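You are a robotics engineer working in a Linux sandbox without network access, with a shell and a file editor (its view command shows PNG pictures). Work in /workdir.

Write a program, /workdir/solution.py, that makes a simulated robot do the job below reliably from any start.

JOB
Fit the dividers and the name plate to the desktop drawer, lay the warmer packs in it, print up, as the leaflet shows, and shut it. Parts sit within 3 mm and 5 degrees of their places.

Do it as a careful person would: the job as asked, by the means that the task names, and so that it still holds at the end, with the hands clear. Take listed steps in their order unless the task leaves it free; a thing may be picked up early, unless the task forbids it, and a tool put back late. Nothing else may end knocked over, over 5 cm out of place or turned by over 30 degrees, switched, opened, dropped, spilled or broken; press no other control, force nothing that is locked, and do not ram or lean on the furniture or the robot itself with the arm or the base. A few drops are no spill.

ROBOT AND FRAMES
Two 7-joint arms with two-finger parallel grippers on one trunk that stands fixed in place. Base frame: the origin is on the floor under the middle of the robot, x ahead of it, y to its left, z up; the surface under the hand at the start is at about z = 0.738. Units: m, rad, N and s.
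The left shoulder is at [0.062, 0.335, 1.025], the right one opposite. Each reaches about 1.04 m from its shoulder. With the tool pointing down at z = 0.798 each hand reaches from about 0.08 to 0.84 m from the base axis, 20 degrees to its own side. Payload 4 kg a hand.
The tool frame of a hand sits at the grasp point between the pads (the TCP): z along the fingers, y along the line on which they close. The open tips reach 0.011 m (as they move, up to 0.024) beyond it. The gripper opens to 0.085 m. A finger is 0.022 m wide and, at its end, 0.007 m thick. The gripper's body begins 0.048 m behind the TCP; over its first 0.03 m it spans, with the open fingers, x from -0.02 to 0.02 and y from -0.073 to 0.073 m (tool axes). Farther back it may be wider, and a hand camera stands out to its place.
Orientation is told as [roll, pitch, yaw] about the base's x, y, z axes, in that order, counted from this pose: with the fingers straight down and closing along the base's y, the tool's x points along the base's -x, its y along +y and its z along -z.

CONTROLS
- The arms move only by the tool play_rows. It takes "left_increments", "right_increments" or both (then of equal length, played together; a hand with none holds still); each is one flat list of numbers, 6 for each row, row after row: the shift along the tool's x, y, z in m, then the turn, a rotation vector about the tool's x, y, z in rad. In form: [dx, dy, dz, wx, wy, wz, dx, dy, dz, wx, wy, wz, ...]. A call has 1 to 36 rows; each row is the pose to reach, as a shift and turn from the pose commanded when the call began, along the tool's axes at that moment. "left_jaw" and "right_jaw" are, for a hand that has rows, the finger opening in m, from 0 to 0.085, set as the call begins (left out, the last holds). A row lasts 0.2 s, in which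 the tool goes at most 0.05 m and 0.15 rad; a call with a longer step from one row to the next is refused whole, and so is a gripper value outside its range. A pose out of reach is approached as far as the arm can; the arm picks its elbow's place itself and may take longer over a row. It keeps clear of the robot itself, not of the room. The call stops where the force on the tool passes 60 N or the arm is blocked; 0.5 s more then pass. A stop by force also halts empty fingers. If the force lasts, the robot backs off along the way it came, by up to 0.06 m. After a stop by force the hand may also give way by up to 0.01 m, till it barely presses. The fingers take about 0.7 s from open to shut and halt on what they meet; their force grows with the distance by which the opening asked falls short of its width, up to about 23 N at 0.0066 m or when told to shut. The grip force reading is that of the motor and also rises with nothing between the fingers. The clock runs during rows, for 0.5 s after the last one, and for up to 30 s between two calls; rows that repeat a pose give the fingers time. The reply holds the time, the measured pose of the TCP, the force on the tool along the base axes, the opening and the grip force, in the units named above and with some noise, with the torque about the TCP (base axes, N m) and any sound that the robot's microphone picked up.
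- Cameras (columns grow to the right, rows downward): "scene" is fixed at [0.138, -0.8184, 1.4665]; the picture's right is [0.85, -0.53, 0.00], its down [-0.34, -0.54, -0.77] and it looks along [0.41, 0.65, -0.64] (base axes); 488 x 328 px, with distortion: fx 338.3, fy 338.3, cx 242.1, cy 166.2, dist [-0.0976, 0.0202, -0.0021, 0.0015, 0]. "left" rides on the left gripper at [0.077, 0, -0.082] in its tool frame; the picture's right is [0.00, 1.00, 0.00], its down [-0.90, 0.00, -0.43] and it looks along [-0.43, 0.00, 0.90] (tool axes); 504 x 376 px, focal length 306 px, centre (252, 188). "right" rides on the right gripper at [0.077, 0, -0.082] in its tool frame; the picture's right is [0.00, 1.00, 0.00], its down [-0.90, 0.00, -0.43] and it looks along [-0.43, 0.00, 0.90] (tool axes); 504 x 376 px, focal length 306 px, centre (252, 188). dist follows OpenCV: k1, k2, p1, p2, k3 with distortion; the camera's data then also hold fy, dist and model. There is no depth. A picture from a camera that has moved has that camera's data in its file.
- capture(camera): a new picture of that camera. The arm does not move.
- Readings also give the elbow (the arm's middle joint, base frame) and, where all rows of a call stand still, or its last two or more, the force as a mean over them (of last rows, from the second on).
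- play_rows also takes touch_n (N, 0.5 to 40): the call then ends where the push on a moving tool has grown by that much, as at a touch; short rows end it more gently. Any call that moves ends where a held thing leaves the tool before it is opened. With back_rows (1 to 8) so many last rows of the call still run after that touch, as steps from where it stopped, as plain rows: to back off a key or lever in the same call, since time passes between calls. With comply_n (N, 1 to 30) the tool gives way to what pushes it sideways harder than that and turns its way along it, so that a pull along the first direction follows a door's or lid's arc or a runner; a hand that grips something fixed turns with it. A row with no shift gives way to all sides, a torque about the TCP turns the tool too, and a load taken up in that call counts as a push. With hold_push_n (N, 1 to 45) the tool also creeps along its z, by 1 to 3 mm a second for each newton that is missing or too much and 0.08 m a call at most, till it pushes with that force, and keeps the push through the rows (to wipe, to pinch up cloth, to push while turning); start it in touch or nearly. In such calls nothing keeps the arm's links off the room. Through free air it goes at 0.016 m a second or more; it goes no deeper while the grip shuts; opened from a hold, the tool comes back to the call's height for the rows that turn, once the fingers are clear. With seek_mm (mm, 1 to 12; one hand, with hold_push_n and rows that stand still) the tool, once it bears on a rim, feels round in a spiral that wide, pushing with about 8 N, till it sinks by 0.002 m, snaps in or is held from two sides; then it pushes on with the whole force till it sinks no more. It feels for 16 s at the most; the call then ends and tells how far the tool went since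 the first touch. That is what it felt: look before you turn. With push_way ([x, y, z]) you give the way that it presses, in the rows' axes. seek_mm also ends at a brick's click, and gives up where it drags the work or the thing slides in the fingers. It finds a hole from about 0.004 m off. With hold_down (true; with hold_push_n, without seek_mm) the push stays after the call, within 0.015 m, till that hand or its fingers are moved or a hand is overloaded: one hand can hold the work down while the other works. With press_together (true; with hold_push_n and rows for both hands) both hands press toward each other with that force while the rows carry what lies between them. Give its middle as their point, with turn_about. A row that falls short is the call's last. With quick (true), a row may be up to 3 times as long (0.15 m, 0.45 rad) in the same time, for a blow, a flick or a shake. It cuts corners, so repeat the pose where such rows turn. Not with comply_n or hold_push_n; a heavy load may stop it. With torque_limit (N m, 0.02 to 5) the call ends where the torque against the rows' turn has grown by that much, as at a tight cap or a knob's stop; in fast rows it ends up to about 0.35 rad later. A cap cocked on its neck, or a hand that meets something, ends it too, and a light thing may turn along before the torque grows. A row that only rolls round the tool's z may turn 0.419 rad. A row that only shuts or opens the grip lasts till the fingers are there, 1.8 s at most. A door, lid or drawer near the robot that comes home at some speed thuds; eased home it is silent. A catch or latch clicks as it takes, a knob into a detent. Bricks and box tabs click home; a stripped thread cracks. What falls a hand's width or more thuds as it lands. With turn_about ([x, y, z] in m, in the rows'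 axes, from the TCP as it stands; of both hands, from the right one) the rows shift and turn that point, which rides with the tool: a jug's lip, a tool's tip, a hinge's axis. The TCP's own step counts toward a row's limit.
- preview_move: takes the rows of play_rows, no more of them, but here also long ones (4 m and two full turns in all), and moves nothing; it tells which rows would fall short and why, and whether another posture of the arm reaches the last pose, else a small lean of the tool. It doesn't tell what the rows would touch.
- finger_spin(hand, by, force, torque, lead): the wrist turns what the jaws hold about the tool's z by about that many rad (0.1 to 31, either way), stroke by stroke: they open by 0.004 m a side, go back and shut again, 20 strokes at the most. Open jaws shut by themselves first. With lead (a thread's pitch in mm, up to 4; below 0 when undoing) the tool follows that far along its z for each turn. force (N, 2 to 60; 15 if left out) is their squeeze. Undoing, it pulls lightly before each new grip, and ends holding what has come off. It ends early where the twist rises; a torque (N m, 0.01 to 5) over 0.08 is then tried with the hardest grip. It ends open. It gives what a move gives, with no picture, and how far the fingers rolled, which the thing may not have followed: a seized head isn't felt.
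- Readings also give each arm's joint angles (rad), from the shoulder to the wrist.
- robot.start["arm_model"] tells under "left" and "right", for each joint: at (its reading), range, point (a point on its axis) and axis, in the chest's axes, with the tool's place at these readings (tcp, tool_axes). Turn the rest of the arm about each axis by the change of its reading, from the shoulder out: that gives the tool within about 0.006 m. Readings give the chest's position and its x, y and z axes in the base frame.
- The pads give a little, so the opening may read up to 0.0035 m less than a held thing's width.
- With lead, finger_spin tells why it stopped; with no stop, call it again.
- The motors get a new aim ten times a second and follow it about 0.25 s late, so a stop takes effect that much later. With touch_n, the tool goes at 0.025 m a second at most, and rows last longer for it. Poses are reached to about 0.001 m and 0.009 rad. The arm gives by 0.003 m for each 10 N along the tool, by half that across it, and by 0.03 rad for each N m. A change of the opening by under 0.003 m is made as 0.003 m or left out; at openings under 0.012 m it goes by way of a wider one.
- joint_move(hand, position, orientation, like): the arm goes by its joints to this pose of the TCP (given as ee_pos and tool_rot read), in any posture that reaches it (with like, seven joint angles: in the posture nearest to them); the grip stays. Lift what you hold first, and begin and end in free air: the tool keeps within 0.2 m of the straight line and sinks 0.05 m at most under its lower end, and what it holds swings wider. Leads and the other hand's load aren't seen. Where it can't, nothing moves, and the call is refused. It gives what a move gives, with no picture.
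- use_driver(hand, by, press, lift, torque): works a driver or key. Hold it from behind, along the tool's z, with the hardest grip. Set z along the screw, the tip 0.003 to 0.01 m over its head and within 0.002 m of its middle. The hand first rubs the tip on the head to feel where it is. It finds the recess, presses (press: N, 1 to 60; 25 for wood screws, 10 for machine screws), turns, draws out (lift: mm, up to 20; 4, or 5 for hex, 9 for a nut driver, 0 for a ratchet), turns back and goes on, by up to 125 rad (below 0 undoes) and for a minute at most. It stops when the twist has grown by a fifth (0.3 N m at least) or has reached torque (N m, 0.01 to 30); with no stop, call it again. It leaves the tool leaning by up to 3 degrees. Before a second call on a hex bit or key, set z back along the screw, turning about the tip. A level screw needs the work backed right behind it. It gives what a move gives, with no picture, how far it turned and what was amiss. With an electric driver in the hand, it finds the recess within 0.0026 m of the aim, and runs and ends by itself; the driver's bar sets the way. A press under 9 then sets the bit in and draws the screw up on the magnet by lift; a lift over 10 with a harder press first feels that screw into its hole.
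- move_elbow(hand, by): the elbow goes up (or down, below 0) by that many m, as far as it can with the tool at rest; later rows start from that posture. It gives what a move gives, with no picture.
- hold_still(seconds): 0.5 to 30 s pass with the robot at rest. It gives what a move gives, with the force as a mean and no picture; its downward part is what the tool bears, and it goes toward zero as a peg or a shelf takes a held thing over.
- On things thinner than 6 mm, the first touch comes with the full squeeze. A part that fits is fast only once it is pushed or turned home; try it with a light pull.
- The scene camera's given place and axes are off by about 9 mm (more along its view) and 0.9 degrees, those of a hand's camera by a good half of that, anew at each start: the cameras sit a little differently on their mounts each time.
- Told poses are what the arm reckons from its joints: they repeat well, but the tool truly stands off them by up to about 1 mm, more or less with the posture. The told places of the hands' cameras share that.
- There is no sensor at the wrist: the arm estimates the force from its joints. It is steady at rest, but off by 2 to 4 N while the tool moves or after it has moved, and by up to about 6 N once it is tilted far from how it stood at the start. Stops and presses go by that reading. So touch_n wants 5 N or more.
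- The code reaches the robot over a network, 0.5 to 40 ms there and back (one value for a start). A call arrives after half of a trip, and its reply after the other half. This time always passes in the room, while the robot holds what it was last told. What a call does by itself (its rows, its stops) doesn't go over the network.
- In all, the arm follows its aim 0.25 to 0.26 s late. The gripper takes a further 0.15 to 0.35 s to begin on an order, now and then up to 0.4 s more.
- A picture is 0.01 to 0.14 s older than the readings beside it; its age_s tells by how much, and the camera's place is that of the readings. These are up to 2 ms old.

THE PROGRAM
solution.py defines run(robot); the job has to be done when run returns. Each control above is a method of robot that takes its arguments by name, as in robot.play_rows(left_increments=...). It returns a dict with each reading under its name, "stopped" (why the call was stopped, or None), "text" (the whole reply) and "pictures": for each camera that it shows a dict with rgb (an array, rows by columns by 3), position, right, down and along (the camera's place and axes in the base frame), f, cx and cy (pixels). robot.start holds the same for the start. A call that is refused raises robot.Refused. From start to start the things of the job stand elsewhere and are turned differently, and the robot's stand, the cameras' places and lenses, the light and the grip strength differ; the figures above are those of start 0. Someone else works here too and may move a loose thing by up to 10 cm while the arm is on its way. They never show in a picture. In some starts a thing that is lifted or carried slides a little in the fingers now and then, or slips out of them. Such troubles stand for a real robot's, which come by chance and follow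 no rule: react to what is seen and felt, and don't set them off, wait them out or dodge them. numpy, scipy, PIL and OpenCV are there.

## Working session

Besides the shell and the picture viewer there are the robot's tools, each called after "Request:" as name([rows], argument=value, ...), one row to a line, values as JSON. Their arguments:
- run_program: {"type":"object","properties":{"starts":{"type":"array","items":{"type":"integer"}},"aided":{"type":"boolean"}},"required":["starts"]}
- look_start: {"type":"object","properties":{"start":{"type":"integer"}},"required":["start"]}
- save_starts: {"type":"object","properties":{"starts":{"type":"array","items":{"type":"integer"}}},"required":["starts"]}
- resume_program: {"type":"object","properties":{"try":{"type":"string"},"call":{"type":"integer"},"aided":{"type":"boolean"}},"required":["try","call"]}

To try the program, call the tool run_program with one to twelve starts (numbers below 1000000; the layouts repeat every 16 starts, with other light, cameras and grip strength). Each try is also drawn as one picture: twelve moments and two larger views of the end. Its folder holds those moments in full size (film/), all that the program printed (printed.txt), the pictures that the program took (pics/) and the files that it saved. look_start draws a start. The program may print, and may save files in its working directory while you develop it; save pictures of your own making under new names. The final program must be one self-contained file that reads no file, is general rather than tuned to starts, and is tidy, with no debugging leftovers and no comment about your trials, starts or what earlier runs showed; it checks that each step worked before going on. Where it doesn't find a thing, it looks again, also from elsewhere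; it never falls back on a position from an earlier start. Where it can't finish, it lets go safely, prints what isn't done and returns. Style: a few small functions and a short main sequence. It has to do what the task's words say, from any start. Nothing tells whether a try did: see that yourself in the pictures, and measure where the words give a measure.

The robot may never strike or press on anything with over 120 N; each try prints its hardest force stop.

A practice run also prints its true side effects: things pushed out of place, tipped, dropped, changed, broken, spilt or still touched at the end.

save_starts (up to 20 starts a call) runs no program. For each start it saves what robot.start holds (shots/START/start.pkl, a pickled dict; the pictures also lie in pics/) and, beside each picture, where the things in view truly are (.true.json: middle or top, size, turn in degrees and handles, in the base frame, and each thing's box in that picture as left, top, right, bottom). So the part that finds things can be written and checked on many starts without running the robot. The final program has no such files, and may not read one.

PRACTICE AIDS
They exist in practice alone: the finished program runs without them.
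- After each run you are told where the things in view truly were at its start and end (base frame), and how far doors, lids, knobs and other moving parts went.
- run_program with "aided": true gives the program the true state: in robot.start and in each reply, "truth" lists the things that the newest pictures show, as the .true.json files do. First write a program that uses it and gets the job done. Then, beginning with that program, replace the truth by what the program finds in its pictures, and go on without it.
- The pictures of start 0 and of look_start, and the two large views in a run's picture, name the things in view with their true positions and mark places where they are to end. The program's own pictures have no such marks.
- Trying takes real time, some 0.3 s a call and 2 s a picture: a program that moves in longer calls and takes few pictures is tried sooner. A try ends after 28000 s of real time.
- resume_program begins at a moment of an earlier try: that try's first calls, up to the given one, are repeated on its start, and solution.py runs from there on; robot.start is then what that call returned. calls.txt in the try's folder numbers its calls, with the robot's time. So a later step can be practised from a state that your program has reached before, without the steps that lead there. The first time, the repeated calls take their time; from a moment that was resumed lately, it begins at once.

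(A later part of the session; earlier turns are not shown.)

```bash
cd /workdir && cat src/c_arm.py src/d_job.py
```

```text
# ---------------------------------------------------------------- moving

DOWN = turn(y=PI)                               # the tool with its fingers down, at yaw 0
CAMERA_TILT = 0.4425
CAMERA = shift(0.077, 0, -0.082) @ turn(y=-CAMERA_TILT) @ turn(z=PI / 2)
WIDE = 0.085
WRIST, UPPER_ARM = 0.31, 0.42                   # from the TCP to the wrist, and from the shoulder to the elbow
ARM_LENGTH = 0.722                              # the most that is asked from the shoulder to the wrist
EASY_JOINTS = [0, 0.3, 0, 1.6, 0, 1.25, 0]      # elbow up, fingers down, nothing twisted


def yaw_and_lean(tool):
    """Splits a tool's orientation into a turn about the vertical (0 to 2 pi) and a lean."""
    axis = np.cross([0, 0, -1], tool[:3, 2])
    size = np.linalg.norm(axis)
    lean = axis / (size + 1e-12) * np.arctan2(size, -tool[2, 2])
    return heading(turn(*-lean) @ tool @ DOWN) % (2 * PI), lean


def path(start, end, speed):
    """Rows from start to end that ease in and out. The yaw never passes 0, near which the wrist's range ends."""
    (yaw, lean), (last_yaw, last_lean) = yaw_and_lean(start), yaw_and_lean(end)
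    way, spin = end[:3, 3] - start[:3, 3], last_yaw - yaw
    rows = max(np.linalg.norm(way) / (0.2 * speed), (abs(spin) + np.linalg.norm(last_lean - lean)) / 0.14)
    count = int(np.ceil(rows)) + (2 if rows > 0.3 else 0)
    steps = np.minimum(np.minimum(np.arange(count), np.arange(count)[::-1]) + 1, 3) if count else np.ones(1)
    return [shift(*(start[:3, 3] + s * way)) @ turn(*(lean + s * (last_lean - lean))) @ turn(z=yaw + s * spin) @ DOWN
            for s in np.cumsum(steps) / steps.sum()]


def viewpoint(point, distance, yaw, slant):
    """The tool pose whose camera looks down at the point, slanted toward yaw."""
    return shift(*point) @ turn(z=yaw) @ turn(y=-slant) @ DOWN @ turn(z=PI / 2) @ shift(z=-distance) @ np.linalg.inv(CAMERA)


class Arm:
    """One arm with its camera.

    It keeps the pose last commanded (aim), from which rows are counted, and small corrections to what it is told:
    of the whole arm, so that both arms agree (base), and of the camera on the hand (mount).
    """

    def __init__(self, robot, side, readings):
        self.robot, self.side, self.readings = robot, side, readings
        self.sign = 1 if side == "left" else -1
        self.base, self.mount = np.eye(4), np.eye(4)
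        self.aim = self.pose
        self.load = None
        self.shoulder = np.add(robot.start["chest position"], robot.start["arm_model"][side]["point"][1])
        self.rest = shift(0.45, 0.44 * self.sign, self.shoulder[2]) @ turn(z=PI) @ DOWN

    def read(self, name, side=None):
        return np.array(self.readings[f"{side or self.side}_{name}"], float)

    def pose_of(self, side):
        roll, pitch, yaw = self.read("tool_rot", side)
        return self.base @ shift(*self.read("ee_pos", side)) @ turn(z=yaw) @ turn(y=pitch) @ turn(x=roll) @ DOWN

    @property
    def pose(self):
        return self.pose_of(self.side)

    def hand_of(self, side):
        return Thing("hand", hand_shape(float(self.read("opening", side))), self.pose_of(side))

    @property
    def hand(self):
        return self.hand_of(self.side)

    def reaches(self, tool, spare=0.0):
        return 0.28 < np.linalg.norm(apply(tool, [0, 0, -WRIST]) - self.shoulder) < ARM_LENGTH - spare

    def at_ease(self, tool):
        """Whether the arm gets there without its elbow passing over the shoulder, which would wind it up."""
        return self.reaches(tool, 0.01) and np.linalg.norm(apply(tool, [0, 0, -WRIST]) - self.shoulder - [0, 0, UPPER_ARM]) > 0.39

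    def easy_yaw(self, point):
        """The tool's yaw over the point with the wrist in the middle of its range."""
        return PI + np.arctan2(point[1] - self.shoulder[1], point[0] - self.shoulder[0])

    def leant(self, tool, point, angle):
        """The tool pose, tipped about the point so that the wrist comes nearer to the shoulder."""
        axis = np.cross(np.subtract(point, self.shoulder), [0, 0, 1])
        return shift(*point) @ turn(*(angle * axis / np.linalg.norm(axis))) @ np.linalg.inv(shift(*point)) @ tool

    def play(self, poses, jaw=None, **options):
        """Plays the poses as rows. Tells whether all of them were played."""
        for first in range(0, len(poses), 36):
            chunk = poses[first:first + 36]
            order = {f"{self.side}_increments": [float(v) for p in chunk for v in to_six(between(self.aim, p))]}
            if jaw is not None:
                order[f"{self.side}_jaw"] = float(np.clip(jaw, 0, WIDE))
            reply = self.robot.play_rows(**order, **options)
            self.readings.update(reply)
            if reply["stopped"] or "out of reach" in reply["text"]:
                self.aim = self.pose
                if "left the tool" in reply["text"]:
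                    self.forget_load()
                    raise Trouble("it slipped out of the fingers")
                return False
            self.aim = chunk[-1]
        return True

    def slide(self, target, speed=0.05, **options):
        """A straight move that may touch something."""
        return self.play(path(self.aim, target, speed), **options)

    def move(self, target, speed=0.22, jaw=None):
        """A straight move through free air, checked against the measured pose."""
        for _ in range(4):
            self.play(path(self.aim, target, speed) + [target], jaw)
            miss = to_six(between(target, self.pose))
            if np.linalg.norm(miss[:3]) < 0.0015 and np.linalg.norm(miss[3:]) < 0.013:
                self.aim = self.aim @ from_six(0.3 * to_six(between(self.aim, self.pose)))
                return
            self.aim = self.pose
            if self.readings["stopped"]:
                raise Trouble(f"the {self.side} hand meets something")
        raise OutOfReach(f"the {self.side} hand does not get to {np.round(target[:3, 3], 3)}")

    def approach(self, target):
        """A slow move between things, which is to touch none of them."""
        if not self.slide(target, 0.025, touch_n=8):
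            raise Trouble(f"the {self.side} fingers meet something")

    def rise(self, z, **options):
        if self.aim[2, 3] < z - 0.002:
            self.move(at_height(self.aim, z), **options)

    def travel(self, target, clear, **options):
        """Goes to the target without coming lower on the way across than the height clear."""
        above = at_height(target, max(clear, target[2, 3]))
        self.rise(clear)
        try:
            self.move(above, **options)
        except OutOfReach:
            self.park(0.12)
            self.move(above, **options)
        if target[2, 3] < clear:
            self.move(target, **options)

    def grip(self, opening):
        """Sets the fingers, waits for them and gives their opening."""
        self.play([self.aim] * 3, opening)
        return float(self.read("opening"))

    def forget_load(self):
        """Notes where the held thing was when it left the fingers."""
        if self.load:
            self.load.thing.pose, self.load = self.pose @ np.linalg.inv(self.load.hold), None

    def release(self, opening):
        self.forget_load()
        return self.grip(opening)

    def unwind(self):
        """Goes to rest by the joints, so that each of them ends near the middle of its range."""
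        with contextlib.suppress(self.robot.Refused):
            self.readings.update(self.robot.joint_move(
                hand=self.side, position=self.rest[:3, 3].tolist(), orientation=[0, 0, PI], like=EASY_JOINTS))
            self.aim = self.pose

    def park(self, speed=0.22):
        if not np.allclose(self.aim, self.rest, atol=0.02):
            with contextlib.suppress(OutOfReach):
                self.rise(self.rest[2, 3] - 0.08, speed=speed)
                self.move(self.rest, speed)
            if abs(self.read("joint angles") - EASY_JOINTS).max() > 1.3 and self.aim[2, 3] > self.rest[2, 3] - 0.12:
                self.unwind()

    def look_at(self, point, distance, yaw, slant, clear):
        """A view of the point, from as near to the given viewpoint as the arm gets."""
        tools = [self.leant(viewpoint(point, distance, yaw, slant), point, lean) for lean in sorted(span(0.88, 0.04), key=abs)]
        with contextlib.suppress(OutOfReach):
            self.travel(next(filter(self.at_ease, tools), tools[0]), clear, jaw=WIDE)
        return self.look()

    def look(self):
        picture = self.robot.capture(camera=self.side)["pictures"][self.side]
        return View(picture, self, {side: self.hand_of(side) for side in ("left", "right")})


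# ---------------------------------------------------------------- the drawer

class Bench:
    """The two arms, and what is known of the things before them."""

    def __init__(self, robot):
        readings = dict(robot.start)
        self.left, self.right = Arm(robot, "left", readings), Arm(robot, "right", readings)
        self.drawer, self.case = Thing("drawer", DRAWER, None), Thing("case", CASE, None)
        self.tray = Thing("tray", TRAY, None)
        self.waiting, self.packs, self.fitted = STANDS, [], []
        self.loose = self.surveyed = None

    def height(self, z):
        """The height in the base frame of a level in the drawer's frame."""
        return self.drawer.pose[2, 3] + z

    @property
    def opening(self):
        return np.clip(between(self.drawer.pose, self.case.pose)[0, 3] - CASE_X + TRAVEL, 0, TRAVEL)

    def align_case(self):
        self.case.pose = self.drawer.pose @ shift(between(self.drawer.pose, self.case.pose)[0, 3])

    def contents(self):
        """The case and all that has been put in the drawer, where they now are."""
        return [self.case] + [Thing(t.name, t.shape, self.drawer.pose @ t.pose) for t in self.fitted]

    def tick_off(self, seat):
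        self.fitted.append(seat)
        self.loose = None

    def place_tray(self, pose):
        self.tray.pose = pose
        self.waiting = [Thing(t.name, t.shape, pose @ t.pose) for t in STANDS[len(STANDS) - len(self.waiting):]]

    def other(self, arm):
        return self.right if arm is self.left else self.left

    def known(self):
        return [self.drawer, self.tray] + self.contents() + self.waiting

    def obstacles(self):
        return self.known() + self.packs + [Thing("table", TABLE, self.drawer.pose)]

    def view_drawer(self, arm, point, distance, yaw=PI, slant=0.0):
        """A view of a point that is given in the drawer's frame."""
        return arm.look_at(apply(self.drawer.pose, point), distance, heading(self.drawer.pose) + yaw, slant, self.height(0.11))

    def look_round(self, arm, thing, distance):
        """Views of a thing from above and from both its long sides."""
        point = np.minimum(thing.pose[:3, 3], [2, 2, self.height(WALL_TOP)])
        across = min(heading(thing.pose) % PI + np.array([-0.5, 0.5, 1.5]) * PI, key=lambda yaw: abs(yaw - arm.easy_yaw(point)))
        return [arm.look_at(point, distance, across, slant, self.height(0.11)) for slant in (-0.35, 0.03, 0.42)]


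def find_drawer(bench):
    arm, drawer, case = bench.right, bench.drawer, bench.case
    for x, y in ((0.55, 0.03), (0.5, -0.1), (0.5, 0.2), (0.62, 0.0)):
        drawer.pose = shift(x, y, 0.756)
        view = arm.look_at(drawer.pose[:3, 3], 0.45, PI, 0, 0)
        case.pose = drawer.pose @ shift(CASE_X - 0.04)
        share = search(drawer, [view], (0.12, 0.2, 0.01, 0, 0, 0.5), ON_TABLE, [case])
        note("drawer", share, drawer.pose)
        if share > 0.55:
            case.pose = drawer.pose @ shift(CASE_X - 0.07)
            search(case, [view], (0.08, 0, 0, 0, 0, 0), ALONG_X)
            return view
    raise Trouble("the drawer is not to be seen")


def calibrate_on_drawer(bench, arm, views):
    """Looks at the drawer from several sides, which tells both its place and the camera's on the hand."""
    near = 0.05 * arm.sign
    views = views + [bench.view_drawer(arm, (-0.015, y, 0.02), distance, yaw, slant) for y, distance, yaw, slant in (
        (0, 0.31, PI, -0.4), (0, 0.28, PI, 0.35), (near - 0.09, 0.25, 1.5 * PI, CAMERA_TILT), (near + 0.09, 0.25, 0.5 * PI, CAMERA_TILT))]
    share = calibrate(arm, bench.drawer, views, [bench.case])
    bench.align_case()
    search(bench.case, views, (0.02, 0, 0, 0, 0, 0), ALONG_X, [bench.drawer])
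    note("calibrated", arm.side, share, arm.mount, bench.drawer.pose, bench.opening)
    if share < 0.75:
        raise Trouble(f"the {arm.side} camera's views of the drawer do not agree")
    return bench.drawer.pose


def measure_drawer(bench, views, others=()):
    """Brings the drawer's pose up to date: it slides at a light touch."""
    kept, slid = (Thing("drawer", bench.drawer.shape, bench.drawer.pose) for _ in range(2))
    others = bench.contents() + list(others)
    shares = fit(kept, views, SLIDING, others), search(slid, views, (0.015, 0.002, 0, 0, 0, 0), SLIDING, others) - 0.05
    note("measure drawer", views[0].arm.side, np.array(shares), between(bench.drawer.pose, kept.pose), between(bench.drawer.pose, slid.pose))
    if max(shares) > 0.5:
        bench.drawer.pose = (kept, slid)[np.argmax(shares)].pose


def look_over(bench, arm, others=()):
    """Measures the drawer and its case from above."""
    view = bench.view_drawer(arm, (FRONT_X + bench.opening / 2, 0, 0.03), 0.3, slant=-0.1)
    measure_drawer(bench, [view], others)
    bench.align_case()
    fit(bench.case, [view], ALONG_X, [bench.drawer])
    note("opening", bench.opening)
    return view


def slide_drawer(bench, opening):
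    """Takes the drawer by its handle and eases it to one of its stops, so that the catch cannot snatch it."""
    def handle(way, back=0.0):
        return (bench.drawer.pose @ shift(HANDLE_X + way, 0, HANDLE_Z) @ turn(y=-0.5) @ turn(z=arm.sign * PI / 2) @ DOWN
                @ shift(z=0.008 - back - tip_reach(HANDLE_BAR)))

    way = bench.opening - opening
    if abs(way) < 0.0018:
        return
    arm = bench.left if apply(bench.drawer.pose, (-0.3, 0, 0))[1] < 0 and not bench.left.load else bench.right
    bench.other(arm).park()
    arm.travel(handle(0, 0.03), bench.height(0.11), jaw=0.016)
    arm.approach(handle(0))
    if abs(arm.grip(0) - HANDLE_BAR) > 0.004:
        raise Trouble("the handle is not in the fingers")
    if abs(way) > 0.025:
        arm.slide(handle(way - np.sign(way) * 0.025), 0.025, touch_n=40)
    for beyond in np.arange(-0.001, 0.014, 0.0015):
        arm.slide(handle(way + np.sign(way) * beyond), 0.008)
        moved, force = np.array([arm.pose[:3, 3] - handle(0)[:3, 3], arm.read("ft_force")]) @ bench.drawer.pose[:3, 0]
        note("slide", moved, way, force)
        if -np.sign(way) * force > (6 if abs(moved) > abs(way) - 0.0015 else 42) or abs(moved) > abs(way) + 0.004:
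            break
    arm.slide(handle(moved), 0.008)
    arm.grip(0.016)
    arm.slide(handle(moved, 0.03), 0.03)
    bench.drawer.pose = bench.drawer.pose @ shift(moved)
    look_over(bench, arm)
    arm.park()
    if abs(bench.opening - opening) > 0.0018:
        raise Trouble("the drawer does not go all the way")
```

```bash
cd /workdir && cat src/e_take.py src/f_parts.py
```

```text
# ---------------------------------------------------------------- taking things

# The tool's pose in the thing's frame (hold) and for picking, the thing's pose in its seat, its width between
# the fingers, how far they reach down its sides, and their opening as they come.
Grasp = collections.namedtuple("Grasp", "cost thing hold pick seat width depth opening")
FEEL = 0.009                                    # how far below the top of a flat part the fingers feel for a floor


def is_lying(thing):
    return thing.shape is not PACK and thing.pose[2, 2] < 0.7


def upper_side(thing):
    """The middle of the thing's upper side, in its own frame, with z outward."""
    if is_lying(thing):
        return turn(x=-np.copysign(PI / 2, thing.pose[2, 1])) @ shift(z=thing.shape.half[1])
    return shift(z=thing.shape.half[2])


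def grips(thing):
    """Where the fingertips may go, from the middle of the thing's upper side. They close along y."""
    if thing.shape is PACK:
        return [shift(x, 0, -depth) for x in span(0.03, 0.015) for depth in (0.014, 0.008)]
    if thing.shape is PLATE:
        return [turn(z=PI / 2)] if is_lying(thing) else [shift(z=-0.0055)]
    if is_lying(thing):
        return [shift(x) for x in span(thing.shape.half[0] - 0.015, 0.0135) if abs(x) > 0.05]
    return [shift(x, 0, -0.019) for x in ([0] if thing.shape is LONG else [0.021, -0.021])]


def twist(arm, tool):
    """How far the wrist is from the middle of its range."""
    return abs(yaw_and_lean(tool)[0] - arm.easy_yaw(tool[:3, 3]))


def can_lift(arm, tool):
    return arm.reaches(tool) and arm.reaches(shift(z=0.08) @ tool) and twist(arm, tool) < 2.7


def has_room(grasp, obstacles):
    """Beside a part that lies flat, the fingers need some leeway, and must not shut on anything under it."""
    def is_free(opening, deeper=0.0):
        return not inside(apply(grasp.pick @ shift(z=deeper), hand_points(opening)), obstacles)

    if not is_lying(grasp.thing):
        return is_free(grasp.opening)
    return (is_free(grasp.opening) and is_free(1.5 * grasp.opening - 0.5 * grasp.width)
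            and (not is_free(grasp.opening, FEEL) or is_free(grasp.width, FEEL)))


def plan_grasp(arm, thing, seats, obstacles):
    """Chooses how to hold a thing so that the arm reaches both it and one of the seats, leaning as little as can be.

    Gives None if there is no room for the fingers.
    """
    grasps, top = [], upper_side(thing)
    pitches, leans = (span(0.2, 0.1), [0]) if is_lying(thing) else (span(0.6, 0.05), np.arange(0, 0.3, 0.04))
    for grip, flip, pitch in itertools.product(grips(thing), (0, PI), pitches):
        width, depth = 2 * thing.shape.half @ abs(top @ grip)[:3, 1], -grip[2, 3]
        hold = top @ grip @ shift(z=0.011 * abs(np.sin(pitch))) @ turn(y=pitch) @ turn(z=flip) @ DOWN @ shift(z=-tip_reach(width))
        for lean in leans:
            pick = arm.leant(thing.pose @ hold, (thing.pose @ top @ grip)[:3, 3], lean)
            if can_lift(arm, pick):
                cost = abs(pitch) + 4 * lean + 20 * abs(grip[0, 3]) - 150 * depth + between(hold, np.eye(4))[0, 3]
                grasps += [Grasp(cost + max(1.2, twist(arm, pick), twist(arm, seat @ hold)) - (10 + 50 * is_lying(thing)) * spare,
                                 thing, hold, pick, seat, width, depth, width + spare)
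                           for seat in seats or [thing.pose] if can_lift(arm, seat @ hold) for spare in (0.014, 0.008, 0.003)]
                break
    return next((grasp for grasp in sorted(grasps, key=lambda grasp: grasp.cost) if has_room(grasp, obstacles)), None)


def apart(a, b, shape):
    """How far the ends of a shape are from each other in two poses."""
    ends = shape.half * [[1, 0, 0], [-1, 0, 0]]
    return np.linalg.norm(apply(a, ends) - apply(b, ends), axis=1).max()


def close_in(bench, arm, thing, seats, locate):
    """Comes down till just over the thing, measuring it anew on the way. Gives the grasp."""
    low = False
    for _ in range(8):
        grasp, before = plan_grasp(arm, thing, seats, bench.obstacles() + [bench.other(arm).hand]), thing.pose
        if grasp is None:
            raise NoRoom(f"the fingers cannot get at the {thing.name}")
        hover = grasp.pick @ shift(z=-grasp.depth - (0.012 if low else 0.052))
        arm.travel(hover, 0 if low else bench.height(0.1), jaw=grasp.opening if low else grasp.opening + 0.01)
        locate(bench, arm, thing, arm.look())
        note("located", thing.name, between(before, thing.pose), yaw_and_lean(grasp.pick)[1].round(2), grasp.opening)
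        steady = apart(before, thing.pose, thing.shape) < (0.004 if low else 0.015)
        if steady and low:
            return grasp._replace(pick=thing.pose @ between(before, grasp.pick))
        low = steady
    raise Trouble(f"the views of the {thing.name} do not agree")


def take(bench, arm, thing, seats, locate):
    """Grips the thing. Beside a part that lies flat, the fingers first feel for what it lies on. Gives the grasp."""
    grasp = close_in(bench, arm, thing, seats, locate)
    arm.move(grasp.pick @ shift(z=-grasp.depth - 0.006), 0.05)
    deeper, speed = (FEEL, 0.008) if is_lying(thing) else (0, 0.025)
    if not arm.slide(grasp.pick @ shift(z=deeper), speed, touch_n=7):
        note("touch", between(grasp.pick, arm.pose), arm.read("ft_force"))
        if between(grasp.pick, arm.pose)[2, 3] < -0.4 * grasp.depth:
            raise NoRoom(f"the fingers meet something beside the {thing.name}")
        arm.slide(arm.pose @ shift(z=tip_reach(grasp.opening) - tip_reach(grasp.width)), speed)
    opening = arm.grip(grasp.width - 0.007)
    note("grip", opening, arm.read("grasp_force"), arm.read("ft_force"), between(grasp.pick, arm.pose))
    if not max(grasp.width - 0.004, 0.0012) < opening < grasp.width + 0.003:
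        raise Trouble(f"the {thing.name} is not in the fingers")
    sunk = shift(z=between(grasp.pick, arm.aim)[2, 3])
    arm.load = grasp._replace(hold=grasp.hold @ sunk, pick=grasp.pick @ sunk)
    return arm.load


def plan_drag(bench, arm, thing, seats):
    """The shortest drag that brings a thing to where it can be gripped: the tool's pose on it, the move, the opening."""
    top, half, opening = thing.pose @ upper_side(thing), thing.shape.half, min(thing.shape.half[0], 0.04)
    obstacles, frame = bench.obstacles(), bench.drawer.pose
    rim = apply(thing.pose, [half * (x, y, z) for x in span(0.95, 0.05) for y in (-0.85, 0.85) for z in (-0.85, 0.85)])
    rim = np.array([point for point in rim + [0, 0, 0.003] if not inside([point], obstacles)]).reshape(-1, 3)
    moves = [level(top) @ shift(x, y) @ turn(z=yaw) @ np.linalg.inv(level(top)) for x in span(0.18, 0.015) for y in span(0.048, 0.008)
             for yaw in (0, wrap(2 * (heading(frame) - heading(top))) / 2)]
    moves = sorted((move for move in moves if gap(move @ top, top) > 0.005), key=lambda move: apart(move @ top, top, thing.shape))
    moves = [at_height(pose, top[2, 3]) @ np.linalg.inv(level(top)) for seat in PACK_SEATS for pose in both_ways(bench, seat)
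             if thing.shape is PACK and apart(pose, thing.pose, PACK) < 0.03] + moves
    tools = [level(top) @ shift(x, y, tip_reach(opening)) @ turn(z=side) @ DOWN for side in (PI / 2, -PI / 2)
             for x in span(half[0] - opening, 0.015) for y in (0, 0.008, -0.008)]
    tools.sort(key=lambda tool: abs(between(top, tool)[:2, 3]) @ [1, 5] + 0.002 * twist(arm, tool))
    hand = hand_points(opening) - [0, 0, 0.002]

    def passes(points, move):
        return not inside(np.vstack(np.linspace(points, apply(move, points), 12)), obstacles)

    for move in moves:
        there = Thing(thing.name, thing.shape, move @ thing.pose)
        if between(frame, there.pose)[0, 3] > FRONT_X - 0.035 and passes(rim, move):
            grasp = plan_grasp(arm, there, seats, obstacles)
            if grasp and (thing.shape is PACK or grasp.opening > grasp.width + 0.01):
                for tool in tools:
                    if arm.reaches(tool) and arm.reaches(move @ tool) and passes(apply(tool, hand), move):
                        return tool, move, opening
    raise Trouble(f"the fingers cannot get at the {thing.name}")


def drag_clear(bench, arm, thing, seats):
    """Slides a thing that lies too close to others with the fingertips, spread along it and pressed on its top."""
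    tool, move, opening = plan_drag(bench, arm, thing, seats)
    note("drag", thing.name, between(bench.drawer.pose, thing.pose), between(bench.drawer.pose, move @ thing.pose))
    arm.travel(shift(z=0.03) @ tool, bench.height(0.11), jaw=opening)
    arm.slide(shift(z=-0.008) @ tool, 0.012, touch_n=6)
    note("drag touch", between(tool, arm.pose), between(tool, arm.aim), arm.read("ft_force"))
    arm.slide(at_height(move @ tool, arm.aim[2, 3]), 0.015, hold_push_n=6)
    note("dragged", between(move @ tool, arm.pose), arm.read("ft_force"))
    arm.aim = arm.pose
    arm.slide(shift(z=0.04) @ arm.aim)
    thing.pose = move @ thing.pose


def both_ways(bench, seat):
    return [bench.drawer.pose @ seat.pose @ turn(z=swap) for swap in (0, PI)]


def is_home(bench, thing, seat):
    return not is_lying(thing) and min(apart(pose, thing.pose, thing.shape) for pose in both_ways(bench, seat)) < 0.002


# ---------------------------------------------------------------- dividers and name plate

def find_parts(bench):
    arm, tray = bench.left, Thing("tray", FULL_TRAY, None)
    for x, y in ((0.08, 0.35), (0.0, 0.45), (0.2, 0.4)):
        tray.pose = bench.drawer.pose @ shift(x, y, TABLE_Z)
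        view = bench.view_drawer(arm, (x - 0.02, y, 0), 0.48)
        share = search(tray, [view], (0.2, 0.15, 0, 0, 0, 0.5), ON_TABLE)
        note("tray", share, tray.pose)
        if share > 0.6:
            bench.place_tray(at_height(tray.pose, bench.height(TABLE_Z)))
            return
    raise Trouble("the divider tray is not to be seen")


def levelled(part):
    return level(part.pose @ upper_side(part)) @ np.linalg.inv(upper_side(part))


def locate_part(bench, arm, part, view):
    others = bench.known()
    if is_lying(part):
        share = search(part, [view], (0, 0, 0.002, 0, 0.01, 0), (0.001,) + FLAT[1:], others)
    else:
        share = search(part, [view], (0, 0.006, 0, 0, 0, 0.2 if bench.other(arm).load else 0.03), IN_STAND, others)
        if (abs(part.pose[2, :2]) < (0.0015 / part.shape.half[0], 0.12)).all():
            part.pose = levelled(part)
    note("part", share)
    if share < 0.4:
        raise Trouble(f"the {part.name} is not where it was")


def find_in_stand(bench, arm, part):
    view = arm.look_at(part.pose[:3, 3], 0.15 + 1.4 * part.shape.half[0], heading(bench.tray.pose) + PI, 0.1, bench.height(0.13))
    locate_part(bench, arm, part, view)
    align_ends(part, [view], 0.012, bench.waiting + [bench.tray])


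def survey(bench):
    """Views of the whole way from the seats to the stands, always from the same places."""
    bench.right.park()
    return [bench.view_drawer(bench.left, (x, y, 0), 0.4, slant=slant)
            for x, y, slant in ((-0.04, -0.02, -0.3), (-0.02, 0.16, 0), (0.02, 0.3, 0))]


def find_change(bench, part, views):
    """The likeliest pose of a part that has come to lie anywhere since the survey before it was picked."""
    half, known, finds = part.shape.half, bench.known(), []
    guesses = [Thing(part.name, part.shape, part.pose)]
    for view, earlier in zip(views, bench.surveyed):
        view.keep_changes(earlier, bench.height(0))
    for flat, floor in itertools.product((True, False), (TABLE_Z + 0.003, 0, WALL_TOP / 2, WALL_TOP)):
        middle = bench.drawer.pose @ shift(0.04, 0.15, floor + half[2 - flat])
        guesses.append(Thing(part.name, part.shape, middle @ turn(x=flat * PI / 2)))
        search(guesses[-1], views, (0.24, 0, 0.4, 0, 1.8, 0) if flat else (0.24, 0.4, 0, 0, 0, 1.8), FIXED)
    for found in guesses:
        search(found, views, (0.6 * half[0], 0.012, 0.012, 0.9, 0.02 / half[0], 0.02 / half[0]), TUMBLED)
        align_ends(found, views, 0.6 * half[0], known)
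        share = fit(found, views, TUMBLED, known, (2.5, 1.5))
        shown = [len(outline(view, found, known)[0]) / len(part.shape.points) for view in views]
        fresh = np.dot(shown, [scan(found, view, found.pose[None], 0, known)[0] for view in views]) / (sum(shown) + 0.1)
        is_another = any(thing.shape is part.shape and gap(thing.pose, found.pose) < 0.008 for thing in known)
        if not is_another and apply(found.pose, part.shape.points)[:, 2].min() > bench.height(TABLE_Z - 0.005):
            finds.append((share + fresh, found.pose))
    merit, pose = max(finds, key=lambda find: find[0], default=(0, None))
    note("change", merit)
    return pose if merit > 1.1 else part.pose


def study_part(bench, part):
    """Measures a part that may lie any way, from several sides. Shadows run beside its edges, so it tries many fits."""
    views, known = bench.look_round(bench.left, part, 0.22 + part.shape.half[0]), bench.known()
    trials, finds = [(part.pose @ shift(0, y) @ turn(x=roll), TUMBLED) for y in span(0.004, 0.004) for roll in span(0.3, 0.3)], []
    if is_lying(part):
        trials += [(at_height(levelled(part), bench.height(floor) + part.shape.half[1]), FLAT) for floor in FLOORS]
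    for (pose, freedom), z in itertools.product(trials, span(0.008, 0.004)):
        part.pose = pose @ shift(z=z)
        finds.append((fit(part, views, freedom, known, (2.5, 1.5)) + 0.08 * (freedom is FLAT), part.pose, freedom))
    _, part.pose, freedom = max(finds, key=lambda find: find[0])
    align_ends(part, views, 0.012, known)
    note("way up", np.array([sum(likeness(part, pose, view, known) for view in views) for pose in (part.pose, part.pose @ turn(x=PI))]))
    part.pose = max((part.pose, part.pose @ turn(x=PI)),
                    key=lambda pose: sum(likeness(part, pose, view, known) for view in views) + 0.02 * pose[2, 2])
    share = fit(part, views, freedom, known, [1.5])
    note("FALLEN", part.name, share, between(bench.drawer.pose, part.pose))
    if share < 0.7:
        raise Trouble(f"the {part.name} is not to be seen")


def find_fallen(bench, part):
    """Seeks a lost part: in its stand, wherever the scene has changed, and else where it was last."""
    views, tray = survey(bench), Thing("tray", TRAY, bench.tray.pose)
    if search(tray, views, (0.01, 0.01, 0, 0, 0, 0.04), SLIDING, bench.known()) > 0.5:
        bench.place_tray(tray.pose)
    stood = Thing(part.name, part.shape, bench.tray.pose @ STANDS[-1 - len(bench.waiting)].pose)
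    in_stand = search(stood, views, (0.02, 0.003, 0.003, 0.15, 0.05, 0.03), TUMBLED, bench.known()) > 0.78
    part.pose = stood.pose if in_stand else find_change(bench, part, views)
    study_part(bench, part)


def plan_handover(bench, giver, taker, seats):
    """Where to hold out a part so that the other hand can take it from its upper edge."""
    part, hold, hand = giver.load.thing, giver.load.hold, giver.hand
    poses = [shift(x, y, bench.height(0.2)) @ turn(z=yaw) @ turn(x=roll) for x in (0.5, 0.44) for y in (0, 0.1, -0.1)
             for yaw in span(PI, PI / 12) for roll in (0.75, -0.75, 0.45, -0.45)]
    offers = []
    for pose in poses:
        hand.pose = pose @ hold
        if hand.pose[2, 2] < 0 and hand.pose[1, 2] < -0.3 and can_lift(giver, hand.pose):
            grasp = plan_grasp(taker, Thing(part.name, part.shape, pose), seats, [hand])
            if grasp:
                offers.append((grasp.cost + max(1.2, twist(giver, hand.pose)) + hand.pose[1, 2], pose))
    if not offers:
        raise Trouble(f"the {part.name} cannot be handed over")
    return min(offers, key=lambda offer: offer[0])[1]


def hand_over(bench, giver, taker, seat):
    """A part that lay flat is held by its edges; the other hand takes it by its faces, so that it can be fitted."""
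    giver.rise(bench.height(0.13), speed=0.12)
    giver.park(0.12)
    look_over(bench, taker)
    slide_drawer(bench, TRAVEL)
    taker.park()
    part, hold = giver.load.thing, giver.load.hold
    giver.move(plan_handover(bench, giver, taker, both_ways(bench, seat)) @ hold, 0.12)
    part.pose = giver.pose @ np.linalg.inv(hold)
    note("offer", part.pose, giver.read("joint angles"))
    grasp = take(bench, taker, part, both_ways(bench, seat), locate_part)
    taker.load = grasp._replace(pick=grasp.seat @ grasp.hold)
    giver.release(giver.load.width + 0.012)
    giver.slide(giver.aim @ shift(z=-0.07))
    giver.park()


def pick_part(bench, part, seat):
    """Gets the part upright into one hand, which it gives."""
    arm, seats = bench.left, [] if is_lying(part) else both_ways(bench, seat)
    try:
        take(bench, arm, part, seats, locate_part)
    except NoRoom:
        drag_clear(bench, arm, part, seats)
        raise
    arm.slide(shift(z=0.025) @ arm.aim)
    if seats:
        return arm
    hand_over(bench, arm, bench.right, seat)
    return bench.right


def watch(bench, arm, seat):
    """Sets the arm's camera where it sees the seat from the front and from its own side."""
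    distance, yaw = (0.3, 0.6) if seat.shape is PLATE else (0.39, 1.05)
    point = apply(bench.drawer.pose @ seat.pose, (0, 0, 0.03))
    arm.travel(viewpoint(point, distance, heading(bench.drawer.pose) - arm.sign * yaw, 0.85), bench.height(0.2), jaw=WIDE)


class Watcher:
    """The camera of an arm at rest, with its place made to agree with the drawer's pose as the other arm sees it."""

    def __init__(self, bench, arm, part):
        self.first, seen = arm.look(), Thing("drawer", bench.drawer.shape, bench.drawer.pose)
        share = fit(seen, [self.first], (0.002, 0.002, 0.002, 0.003, 0.003, 0.004), bench.contents() + [part], (6, 4, 2.5, 1.5))
        note("side", share, between(bench.drawer.pose, seen.pose))
        self.correction = bench.drawer.pose @ np.linalg.inv(seen.pose)
        self.first.told = self.correction @ self.first.told

    def look(self):
        view = self.first.arm.look()
        view.told = self.correction @ view.told
        return view


def insert(bench, arm, part, seat, hold):
    """Lowers the held part into its guides. If an end catches, which tilts the part, it lifts it and aims anew."""
    entry, checked, released = (0.021, 0.0165, 0.0165) if part.shape is PLATE else (0.034, 0.02, -0.001)
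    along, clear_of_front = 0.0, 0.005 * (part.shape is PLATE)
    for across in (0, 0, 0.0012, -0.0012, 0.002, -0.002):
        arm.move(bench.drawer.pose @ shift(-clear_of_front, 0, entry + 0.028) @ seat @ hold, 0.08)
        part.pose = p0 = arm.pose @ np.linalg.inv(hold)
        own = arm.look()
        measure_drawer(bench, [own], [part])
        things, watcher = [bench.drawer] + bench.contents(), Watcher(bench, bench.other(arm), part)
        search(part, [own, watcher.first], (0, 0, 0.01, 0, 0.15, 0), (0,) + IN_HAND[1:], things)
        align_ends(part, [own, watcher.first], 0.01, things)
        share = fit(part, [own, watcher.first], IN_HAND, things, [1.5])
        note("in hand", share, between(p0, part.pose))
        if share < 0.6:
            raise Trouble(f"the {part.name} is not to be seen in the fingers")
        hold, goal = between(part.pose, arm.pose), bench.drawer.pose @ seat
        free = all(arm.slide(goal @ shift(along, across, z) @ hold, 0.02, touch_n=10) for z in (entry + 0.004, checked))
        part.pose = meant = arm.pose @ np.linalg.inv(hold)
        share = search(part, [watcher.look()], (0, 0, 0.012, 0, 0.2, 0), (0.0005, 0.0005, 0.005, 0, 0.05, 0), things)
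        slip = to_six(between(meant, part.pose))
        note("entered", share, between(meant, part.pose), between(goal @ shift(along, across, checked), meant), arm.read("ft_force"))
        if free and share > 0.6 and slip[2] + abs(slip[4]) * part.shape.half[0] < 0.001 + 0.3 * (entry - checked):
            arm.slide(shift(z=released - checked) @ at_height(arm.pose, arm.aim[2, 3]), 0.015, touch_n=10)
            note("down", between(goal, arm.pose @ np.linalg.inv(hold)), arm.read("ft_force"))
            return watcher
        note("RETRY insert")
        hold, along = between(part.pose, arm.pose), along + 0.0008 * np.sign(slip[4])
        arm.slide(shift(z=0.02) @ arm.aim)
    raise Trouble(f"the {part.name} does not go into its guides")


def is_seated(bench, part, goal, view):
    part.pose = goal
    if part.shape is PLATE:
        note("SEATED", part.name, read_name(view, goal))
        return read_name(view, goal) > 0.55
    share = fit(part, [view], IN_SEAT, [bench.drawer] + bench.contents(), (2.5, 1.5))
    note("SEATED", part.name, share, between(goal, part.pose))
    return share > 0.62 and apart(goal, part.pose, part.shape) < 0.003


def fit_part(bench, seat):
    """Takes the next part from its stand with one hand and seats it, while the other hand's camera watches."""
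    if bench.loose:
        part = bench.loose
        bench.right.park()
        look_over(bench, bench.left)
        slide_drawer(bench, TRAVEL)
        find_fallen(bench, part)
        if is_home(bench, part, seat):
            return bench.tick_off(seat)
    else:
        slide_drawer(bench, TRAVEL)
        bench.surveyed = survey(bench)
        part = bench.loose = bench.waiting.pop(0)
        find_in_stand(bench, bench.left, part)
    arm = pick_part(bench, part, seat)
    grasp = arm.load
    watch(bench, bench.other(arm), seat)
    arm.travel(shift(z=0.07) @ grasp.seat @ grasp.hold, (grasp.seat @ grasp.hold)[2, 3] + 0.08, speed=0.12)
    place = between(bench.drawer.pose, grasp.seat)
    watcher = insert(bench, arm, part, place, grasp.hold)
    arm.release(0.015)
    arm.slide(shift(z=0.05) @ arm.aim)
    views = [arm.look(), watcher.look()]
    measure_drawer(bench, views, [Thing(part.name, part.shape, bench.drawer.pose @ place)])
    if not is_seated(bench, part, bench.drawer.pose @ place, views[1]):
        raise Trouble(f"the {part.name} does not sit in its place")
    return bench.tick_off(seat)


def press_home(bench, arm, x, y, z):
    """Presses down on a point of the drawer's frame with shut fingers. Gives how much too high they stay."""
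    tool = bench.drawer.pose @ shift(x, y, z + tip_reach(0)) @ turn(z=PI) @ DOWN
    arm.travel(shift(z=0.025) @ tool, bench.height(0.09), jaw=0)
    for push in (8, 25):
        arm.slide(shift(z=-0.0004 * push) @ tool, 0.012, touch_n=push)
        high = arm.pose[2, 3] - tool[2, 3]
        note("press", high, arm.read("ft_force"))
        if high < 0.002:
            break
    arm.slide(shift(z=0.03) @ tool)
    return high


def press_dividers(bench):
    """Fingers that brush a divider can draw it up, so all are pressed down where they cross."""
    for y in GUIDES_Y[::-1]:
        arm = bench.left if apply(bench.drawer.pose, (0, y, 0))[1] > -0.1 else bench.right
        bench.other(arm).park()
        if press_home(bench, arm, 0, y, 0.032) > 0.003:
            raise Trouble("a divider does not go down")
```

```bash
cd /workdir && cat src/g_packs.py src/z_main.py; cat b.sh; cat src/dev.py src/dev2.py
```

```text
# ---------------------------------------------------------------- packs

def stray_packs(bench, view):
    """The packs in the view that are not laid yet."""
    def is_laid(pack):
        return any(np.linalg.norm(view.project(pack.pose[:3, 3]) - view.project(laid.pose[:3, 3])) < 20
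                   for laid in bench.contents() if laid.name == pack.name)

    return [pack for pack in find_packs(view, bench.height(0.012)) if not is_laid(pack)]


def study_pack(bench, arm, pack):
    """Measures a pack that may lie any way, from several sides."""
    views = bench.look_round(arm, pack, 0.26)
    spots = np.stack(np.meshgrid(span(0.04, 0.003), span(0.04, 0.003), span(0.045, 0.003) + 0.04), -1)
    spots = apply(at_height(level(pack.pose), bench.height(0)), spots.reshape(len(spots), -1, 3))
    purple = sum(cv2.remap(diamonds(view, bench.height(0.02)), np.float32(view.project(spots)), None, cv2.INTER_LINEAR)
                   for view in views)
    pack.pose = shift(*spots.reshape(-1, 3)[purple.argmax()]) @ shift(z=-DIAMOND[2])
    share = search(pack, views, (0.005, 0.005, 0.003, 0.6, 0.6, PI / 2), TUMBLED)
    note("studied", share, between(bench.drawer.pose, pack.pose))
    if share < 0.5:
        raise Trouble(f"the {pack.name} is not where it was")
    read_print(pack, max(views, key=lambda view: fit(pack, [view], FIXED, (), [1.5])))


def seek_pack(bench, name, seats):
    """Looks round for a loose pack of this kind; after a mishap, first for the one that was being handled."""
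    arm, lost = bench.right, bench.loose
    spots = [(0.07, -0.33), (0.1, -0.5), (0.05, -0.15), (0.25, -0.35), (-0.08, -0.35), (0.0, 0.05)]
    if lost:
        spots.insert(0, between(bench.drawer.pose, lost.pose)[:2, 3])
    for x, y in spots:
        seen = stray_packs(bench, bench.view_drawer(arm, (x, y, 0), 0.42))
        wanted = sorted((pack for pack in seen if pack.name == name),
                        key=lambda pack: gap(pack.pose, lost.pose if lost else shift(2, -0.3)))
        note("packs", name, len(wanted), len(seen))
        for pack in wanted:
            bench.loose, bench.packs = pack, [other for other in seen if other is not pack]
            if lost:
                study_pack(bench, arm, pack)
            if lost or pack is wanted[-1] or plan_grasp(arm, pack, seats, bench.obstacles()):
                return pack
    raise Trouble(f"no {name} is to be seen")


def locate_pack(bench, arm, pack, view):
    """Measures a pack from close by, or from farther off if glare hides its print or it has been moved."""
    start, expected = arm.aim, pack.pose
    share = search(pack, [view], (0.015, 0.015, 0.012, 0, 0, 0.15), LYING)
    note("pack share", share)
    if share > 0.7:
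        read_print(pack, view)
    else:
        pack.pose, opening = expected, arm.read("opening")
        study_pack(bench, arm, pack)
        arm.travel(start, bench.height(0.11), jaw=opening)
    if pack.pose[2, 2] > np.cos(0.06):
        pack.pose = level(pack.pose)


def carry_pack(bench, arm, pack, seat):
    grasp = take(bench, arm, pack, both_ways(bench, seat), locate_pack)
    arm.slide(shift(z=0.025) @ arm.aim)
    arm.travel(shift(z=0.062) @ grasp.seat @ grasp.hold, (grasp.seat @ grasp.hold)[2, 3] + 0.07, speed=0.15)
    pack.pose = p0 = arm.pose @ np.linalg.inv(grasp.hold)
    share = search(pack, [arm.look()], (0.015, 0.002, 0.012, 0.2, 0.4, 0), (0.005, 0.001, 0.005, 0.03, 0.05, 0.005))
    note("pack in hand", share, between(p0, pack.pose))
    if share < 0.7:
        raise Trouble(f"the {pack.name} is not to be seen in the fingers")
    hold = between(pack.pose @ turn(x=-to_six(between(p0, pack.pose))[3]), arm.pose)
    tool = grasp.seat @ hold
    arm.move(shift(z=0.058) @ tool, 0.05)
    arm.slide(tool, 0.025, touch_n=8)
    note("pack down", between(tool, arm.pose), arm.read("ft_force"))
    if arm.pose[2, 3] > tool[2, 3] + 0.012:
        raise Trouble(f"the {pack.name} does not go into its cell")
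    note("open", arm.release(0.058), arm.read("ft_force"))
    arm.slide(shift(z=0.018) @ arm.aim, 0.03)
    arm.grip(0.052)
    arm.slide(shift(z=0.05) @ arm.aim, 0.08)


def miss_in_cell(bench, seat, view):
    """How far the pack on the floor of a cell lies from its place; None if the view does not tell."""
    place = bench.drawer.pose @ seat.pose
    pack = Thing("pack", PACK, place)
    share = search(pack, [view], (0.008, 0.016, 0, 0, 0, 0.15), SLIDING, [bench.drawer])
    read_print(pack, view)
    note("LAID", pack.name, share, between(place, pack.pose))
    if share > 0.7 and pack.name == seat.name:
        return max(gap(place, pack.pose), 0.035 * abs(between(place, pack.pose)[1, 0]))
    return None


def lay_pack(bench, name):
    arm, free = bench.right, [seat for seat in PACK_SEATS if seat.name == name and seat not in bench.fitted]
    if bench.loose:
        look_over(bench, arm)
    slide_drawer(bench, TRAVEL)
    pack = seek_pack(bench, name, both_ways(bench, free[0]))
    seat = min(free, key=lambda seat: min(gap(bench.drawer.pose @ seat.pose, pack.pose), 0.05))
    if is_home(bench, pack, seat):
        return bench.tick_off(seat)
    try:
        carry_pack(bench, arm, pack, seat)
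        pack.pose = bench.drawer.pose @ seat.pose
    except NoRoom:
        drag_clear(bench, arm, pack, both_ways(bench, seat))
    miss = miss_in_cell(bench, seat, look_over(bench, arm, [pack]))
    if miss is None:
        miss = miss_in_cell(bench, seat, bench.view_drawer(arm, seat.pose[:3, 3], 0.25, slant=0.3))
    if miss is None or miss > 0.0024:
        raise Trouble(f"a {name} does not lie in its place")
    return bench.tick_off(seat)


# ---------------------------------------------------------------- the job

def get_ready(bench):
    bench.left.unwind()
    bench.right.unwind()
    bench.left.park()
    by_right = calibrate_on_drawer(bench, bench.right, [find_drawer(bench)])
    bench.right.park()
    correction = calibrate_on_drawer(bench, bench.left, []) @ np.linalg.inv(by_right)
    bench.right.base, bench.right.aim = correction @ bench.right.base, correction @ bench.right.aim
    find_parts(bench)


def check_cells(bench):
    bench.drawer.shape, bench.fitted = DIVIDED_DRAWER, []
    bench.left.park()
    look_over(bench, bench.right)


def let_go(bench):
    """Puts back whatever a hand still holds, and lifts the hands clear."""
    for arm in (bench.left, bench.right):
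        with contextlib.suppress(Trouble):
            if arm.load:
                arm.slide(shift(z=0.02) @ arm.pose)
                arm.travel(shift(z=0.03) @ arm.load.pick, bench.height(0.12), speed=0.12)
                arm.slide(arm.load.pick, 0.02, touch_n=8)
        if bench.drawer.pose is not None and arm.pose[2, 3] < bench.height(0.12):
            arm.aim = arm.pose
            arm.release(max(arm.read("opening") + 0.003, 0.016))
            arm.slide(arm.pose @ shift(z=-0.03), 0.03, touch_n=25)
            arm.slide(at_height(arm.pose, max(arm.pose[2, 3], bench.height(0.12))), 0.1)
        arm.park()


def persist(bench, step, *details):
    """Does a step; after a mishap it lets go and begins the step anew."""
    for tries_left in range(7, -1, -1):
        try:
            return step(bench, *details)
        except Trouble as trouble:
            note("RETRY", step.__name__, trouble)
            let_go(bench)
            if not tries_left:
                raise


def run(robot):
    bench = Bench(robot)
    steps = ([("find the drawer and its parts", get_ready)]
             + [(f"fit the {seat.name}", fit_part, seat) for seat in DIVIDER_SEATS]
             + [("measure the cells", check_cells)]
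             + [(f"lay a {seat.name}", lay_pack, seat.name) for seat in PACK_SEATS]
             + [("press the dividers home", press_dividers), ("fit the name plate", fit_part, PLATE_SEAT),
                ("shut the drawer", slide_drawer, 0.0)])
    try:
        while steps:
            persist(bench, *steps[0][1:])
            steps.pop(0)
    except Trouble as trouble:
        print(f"Stopped: {trouble}. Not done: {', '.join(step[0] for step in steps)}.")
        if bench.loose:
            arm = bench.left if steps[0][1] is fit_part else bench.right
            bench.other(arm).park()
            arm.grip(WIDE)
            bench.look_round(arm, bench.loose, 0.36)
cd /workdir && cat src/[a-z]_*.py src/dev.py src/dev2.py > solution.py && python -c "import solution"

# ---- development wrapper
import pickle as _pk, time as _tm, traceback as _tb, sys as _sys
class _Rec:
    def __init__(s, robot):
        s._r = robot; s.start = robot.start; s.Refused = robot.Refused; s.log = [('start', {}, dict(robot.start), '')]
    def __getattr__(s, n):
        f = getattr(s._r, n)
        def call(**kw):
            r = f(**kw)
            s.log.append((n, kw, dict(r), '>'.join(x.name for x in _tb.extract_stack()[:-1] if x.filename == _sys._getframe().f_code.co_filename)))
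            return r
        return call
_run = run
def run(robot):
    global _REC
    _REC = _Rec(robot)
    try: _run(_REC)
    finally: _pk.dump(_REC.log, open('log.pkl', 'wb'))
def note(*a):
    def f(x):
        if isinstance(x, np.ndarray) and x.shape == (4, 4): return '[' + ' '.join('%.1f' % v for v in to_six(x) * 1000) + ']'
        if isinstance(x, np.ndarray): return '(' + ' '.join('%.3g' % v for v in x.ravel()) + ')'
        return '%.4g' % x if isinstance(x, (float, np.floating)) else str(x)
    s = '%d ' % len(_REC.log) + ' '.join(f(x) for x in a)
    open('notes.txt', 'a').write(s + '\n')

_run2 = run
def run(robot):
    try: _run2(robot)
    except Exception as e: note('CRASH', repr(e), '>'.join(x.name for x in _tb.extract_tb(e.__traceback__)), _tb.extract_tb(e.__traceback__)[-1].lineno)

_FITS = []
_look = Arm.look
def _look2(self):
    v = _look(self); v.call = len(_REC.log) - 1
    return v
Arm.look = _look2
def _sh(t):
    n = [k for k, v in globals().items() if v is t.shape and k.isupper()]
    return (t.name, n[0] if n else None, None if t.pose is None else t.pose.copy())
_depth = [0]
def _wrapfit(name):
    f = globals()[name]
    def g(thing, views, *a, **k):
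        before = _sh(thing); _depth[0] += 1; t0 = _tm.process_time()
        try: share = f(thing, views, *a, **k)
        finally: _depth[0] -= 1
        if not _depth[0]:
            n = 2 if name == 'search' else 1
            _FITS.append(dict(at=len(_REC.log), kind=name, before=before, after=thing.pose.copy(), share=share, args=a[:n],
                              others=[_sh(t) for t in (a[n] if len(a) > n else k.get('others', ()))], secs=_tm.process_time() - t0,
                              views=[(v.call, v.arm.base @ v.told, v.arm.mount.copy()) for v in views], by=_sys._getframe(1).f_code.co_name))
        return share
    globals()[name] = g
_wrapfit('fit'); _wrapfit('search')
_run3 = run
def run(robot):
    try: _run3(robot)
    finally: _pk.dump(_FITS, open('fits.pkl', 'wb'))

_SEATS = DIVIDER_SEATS + PACK_SEATS + [PLATE_SEAT]
def _enc(x):
    if isinstance(x, Thing):
        return ('seat', _SEATS.index(x)) if x in _SEATS else ('thing', x.name, _sh(x)[1], _enc(x.pose))
    if isinstance(x, View): return ('view', getattr(x, 'run', None), x.call)
    if isinstance(x, Grasp): return ('grasp', _enc(list(x)))
    if isinstance(x, np.ndarray): return ('np', x.tolist())
    if isinstance(x, list): return [_enc(v) for v in x]
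    if isinstance(x, (Arm, Bench)): return {k: _enc(v) for k, v in vars(x).items() if k not in ('robot', 'readings')}
    return x.item() if isinstance(x, np.generic) else x
def _dec(x, old=None):
    if isinstance(x, list): return [_dec(v) for v in x]
    if isinstance(x, dict):
        for k, v in x.items(): setattr(old, k, _dec(v, getattr(old, k, None)))
        return old
    if isinstance(x, tuple) and x[0] == 'grasp': return Grasp(*_dec(x[1]))
    if isinstance(x, tuple) and x[0] == 'view':
        import base64, zlib
        v = View(_pk.loads(zlib.decompress(base64.b64decode(x[3]))), _BENCH[0].left, {}); v.run, v.call = x[1:3]; return v
    if isinstance(x, tuple): return _SEATS[x[1]] if x[0] == 'seat' else np.array(x[1]) if x[0] == 'np' else Thing(x[1], globals()[x[2]], _dec(x[3]))
    return x
_BENCH = []; _STEP = [0]; _RESUME = None; _nest = [0]
def _snap(bench, kind):
    rd = {k: v for k, v in bench.left.readings.items() if k not in ('pictures', 'truth', 'text')}
    open('snaps.txt', 'a').write(repr((len(_REC.log) - 1, kind, _STEP[0], _enc(bench), {k: np.asarray(v).tolist() for k, v in rd.items()})) + '\n')
_persist, _let_go = persist, let_go
def let_go(bench):
    _snap(bench, 'let_go'); _let_go(bench)
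def persist(bench, step, *d):
    _STEP[0] += not _nest[0]
    if _RESUME and _STEP[0] < _RESUME[2]: return
    if _RESUME and _STEP[0] >= _RESUME[2] + _RESUME[5]: return
    if _RESUME and _STEP[0] == _RESUME[2] and not _nest[0]:
        _BENCH[:] = [bench]; _dec(_RESUME[3], bench)
        for a in (bench.left, bench.right): a.load = a.load and a.load._replace(thing=bench.loose)
        for a in (bench.left, bench.right): note('calibrated', a.side, 1, a.mount, bench.drawer.pose)
        if _RESUME[1] == 'let_go': let_go(bench)
    def w(bench, *d):
        _snap(bench, 'step'); return step(bench, *d)
    w.__name__ = step.__name__; _nest[0] += 1
    try: return _persist(bench, w, *d)
    finally: _nest[0] -= 1
_run4 = run
def run(robot):
    if _RESUME:
        for k, v in _RESUME[4].items(): robot.start.setdefault(k, v)
    _run4(robot)
```

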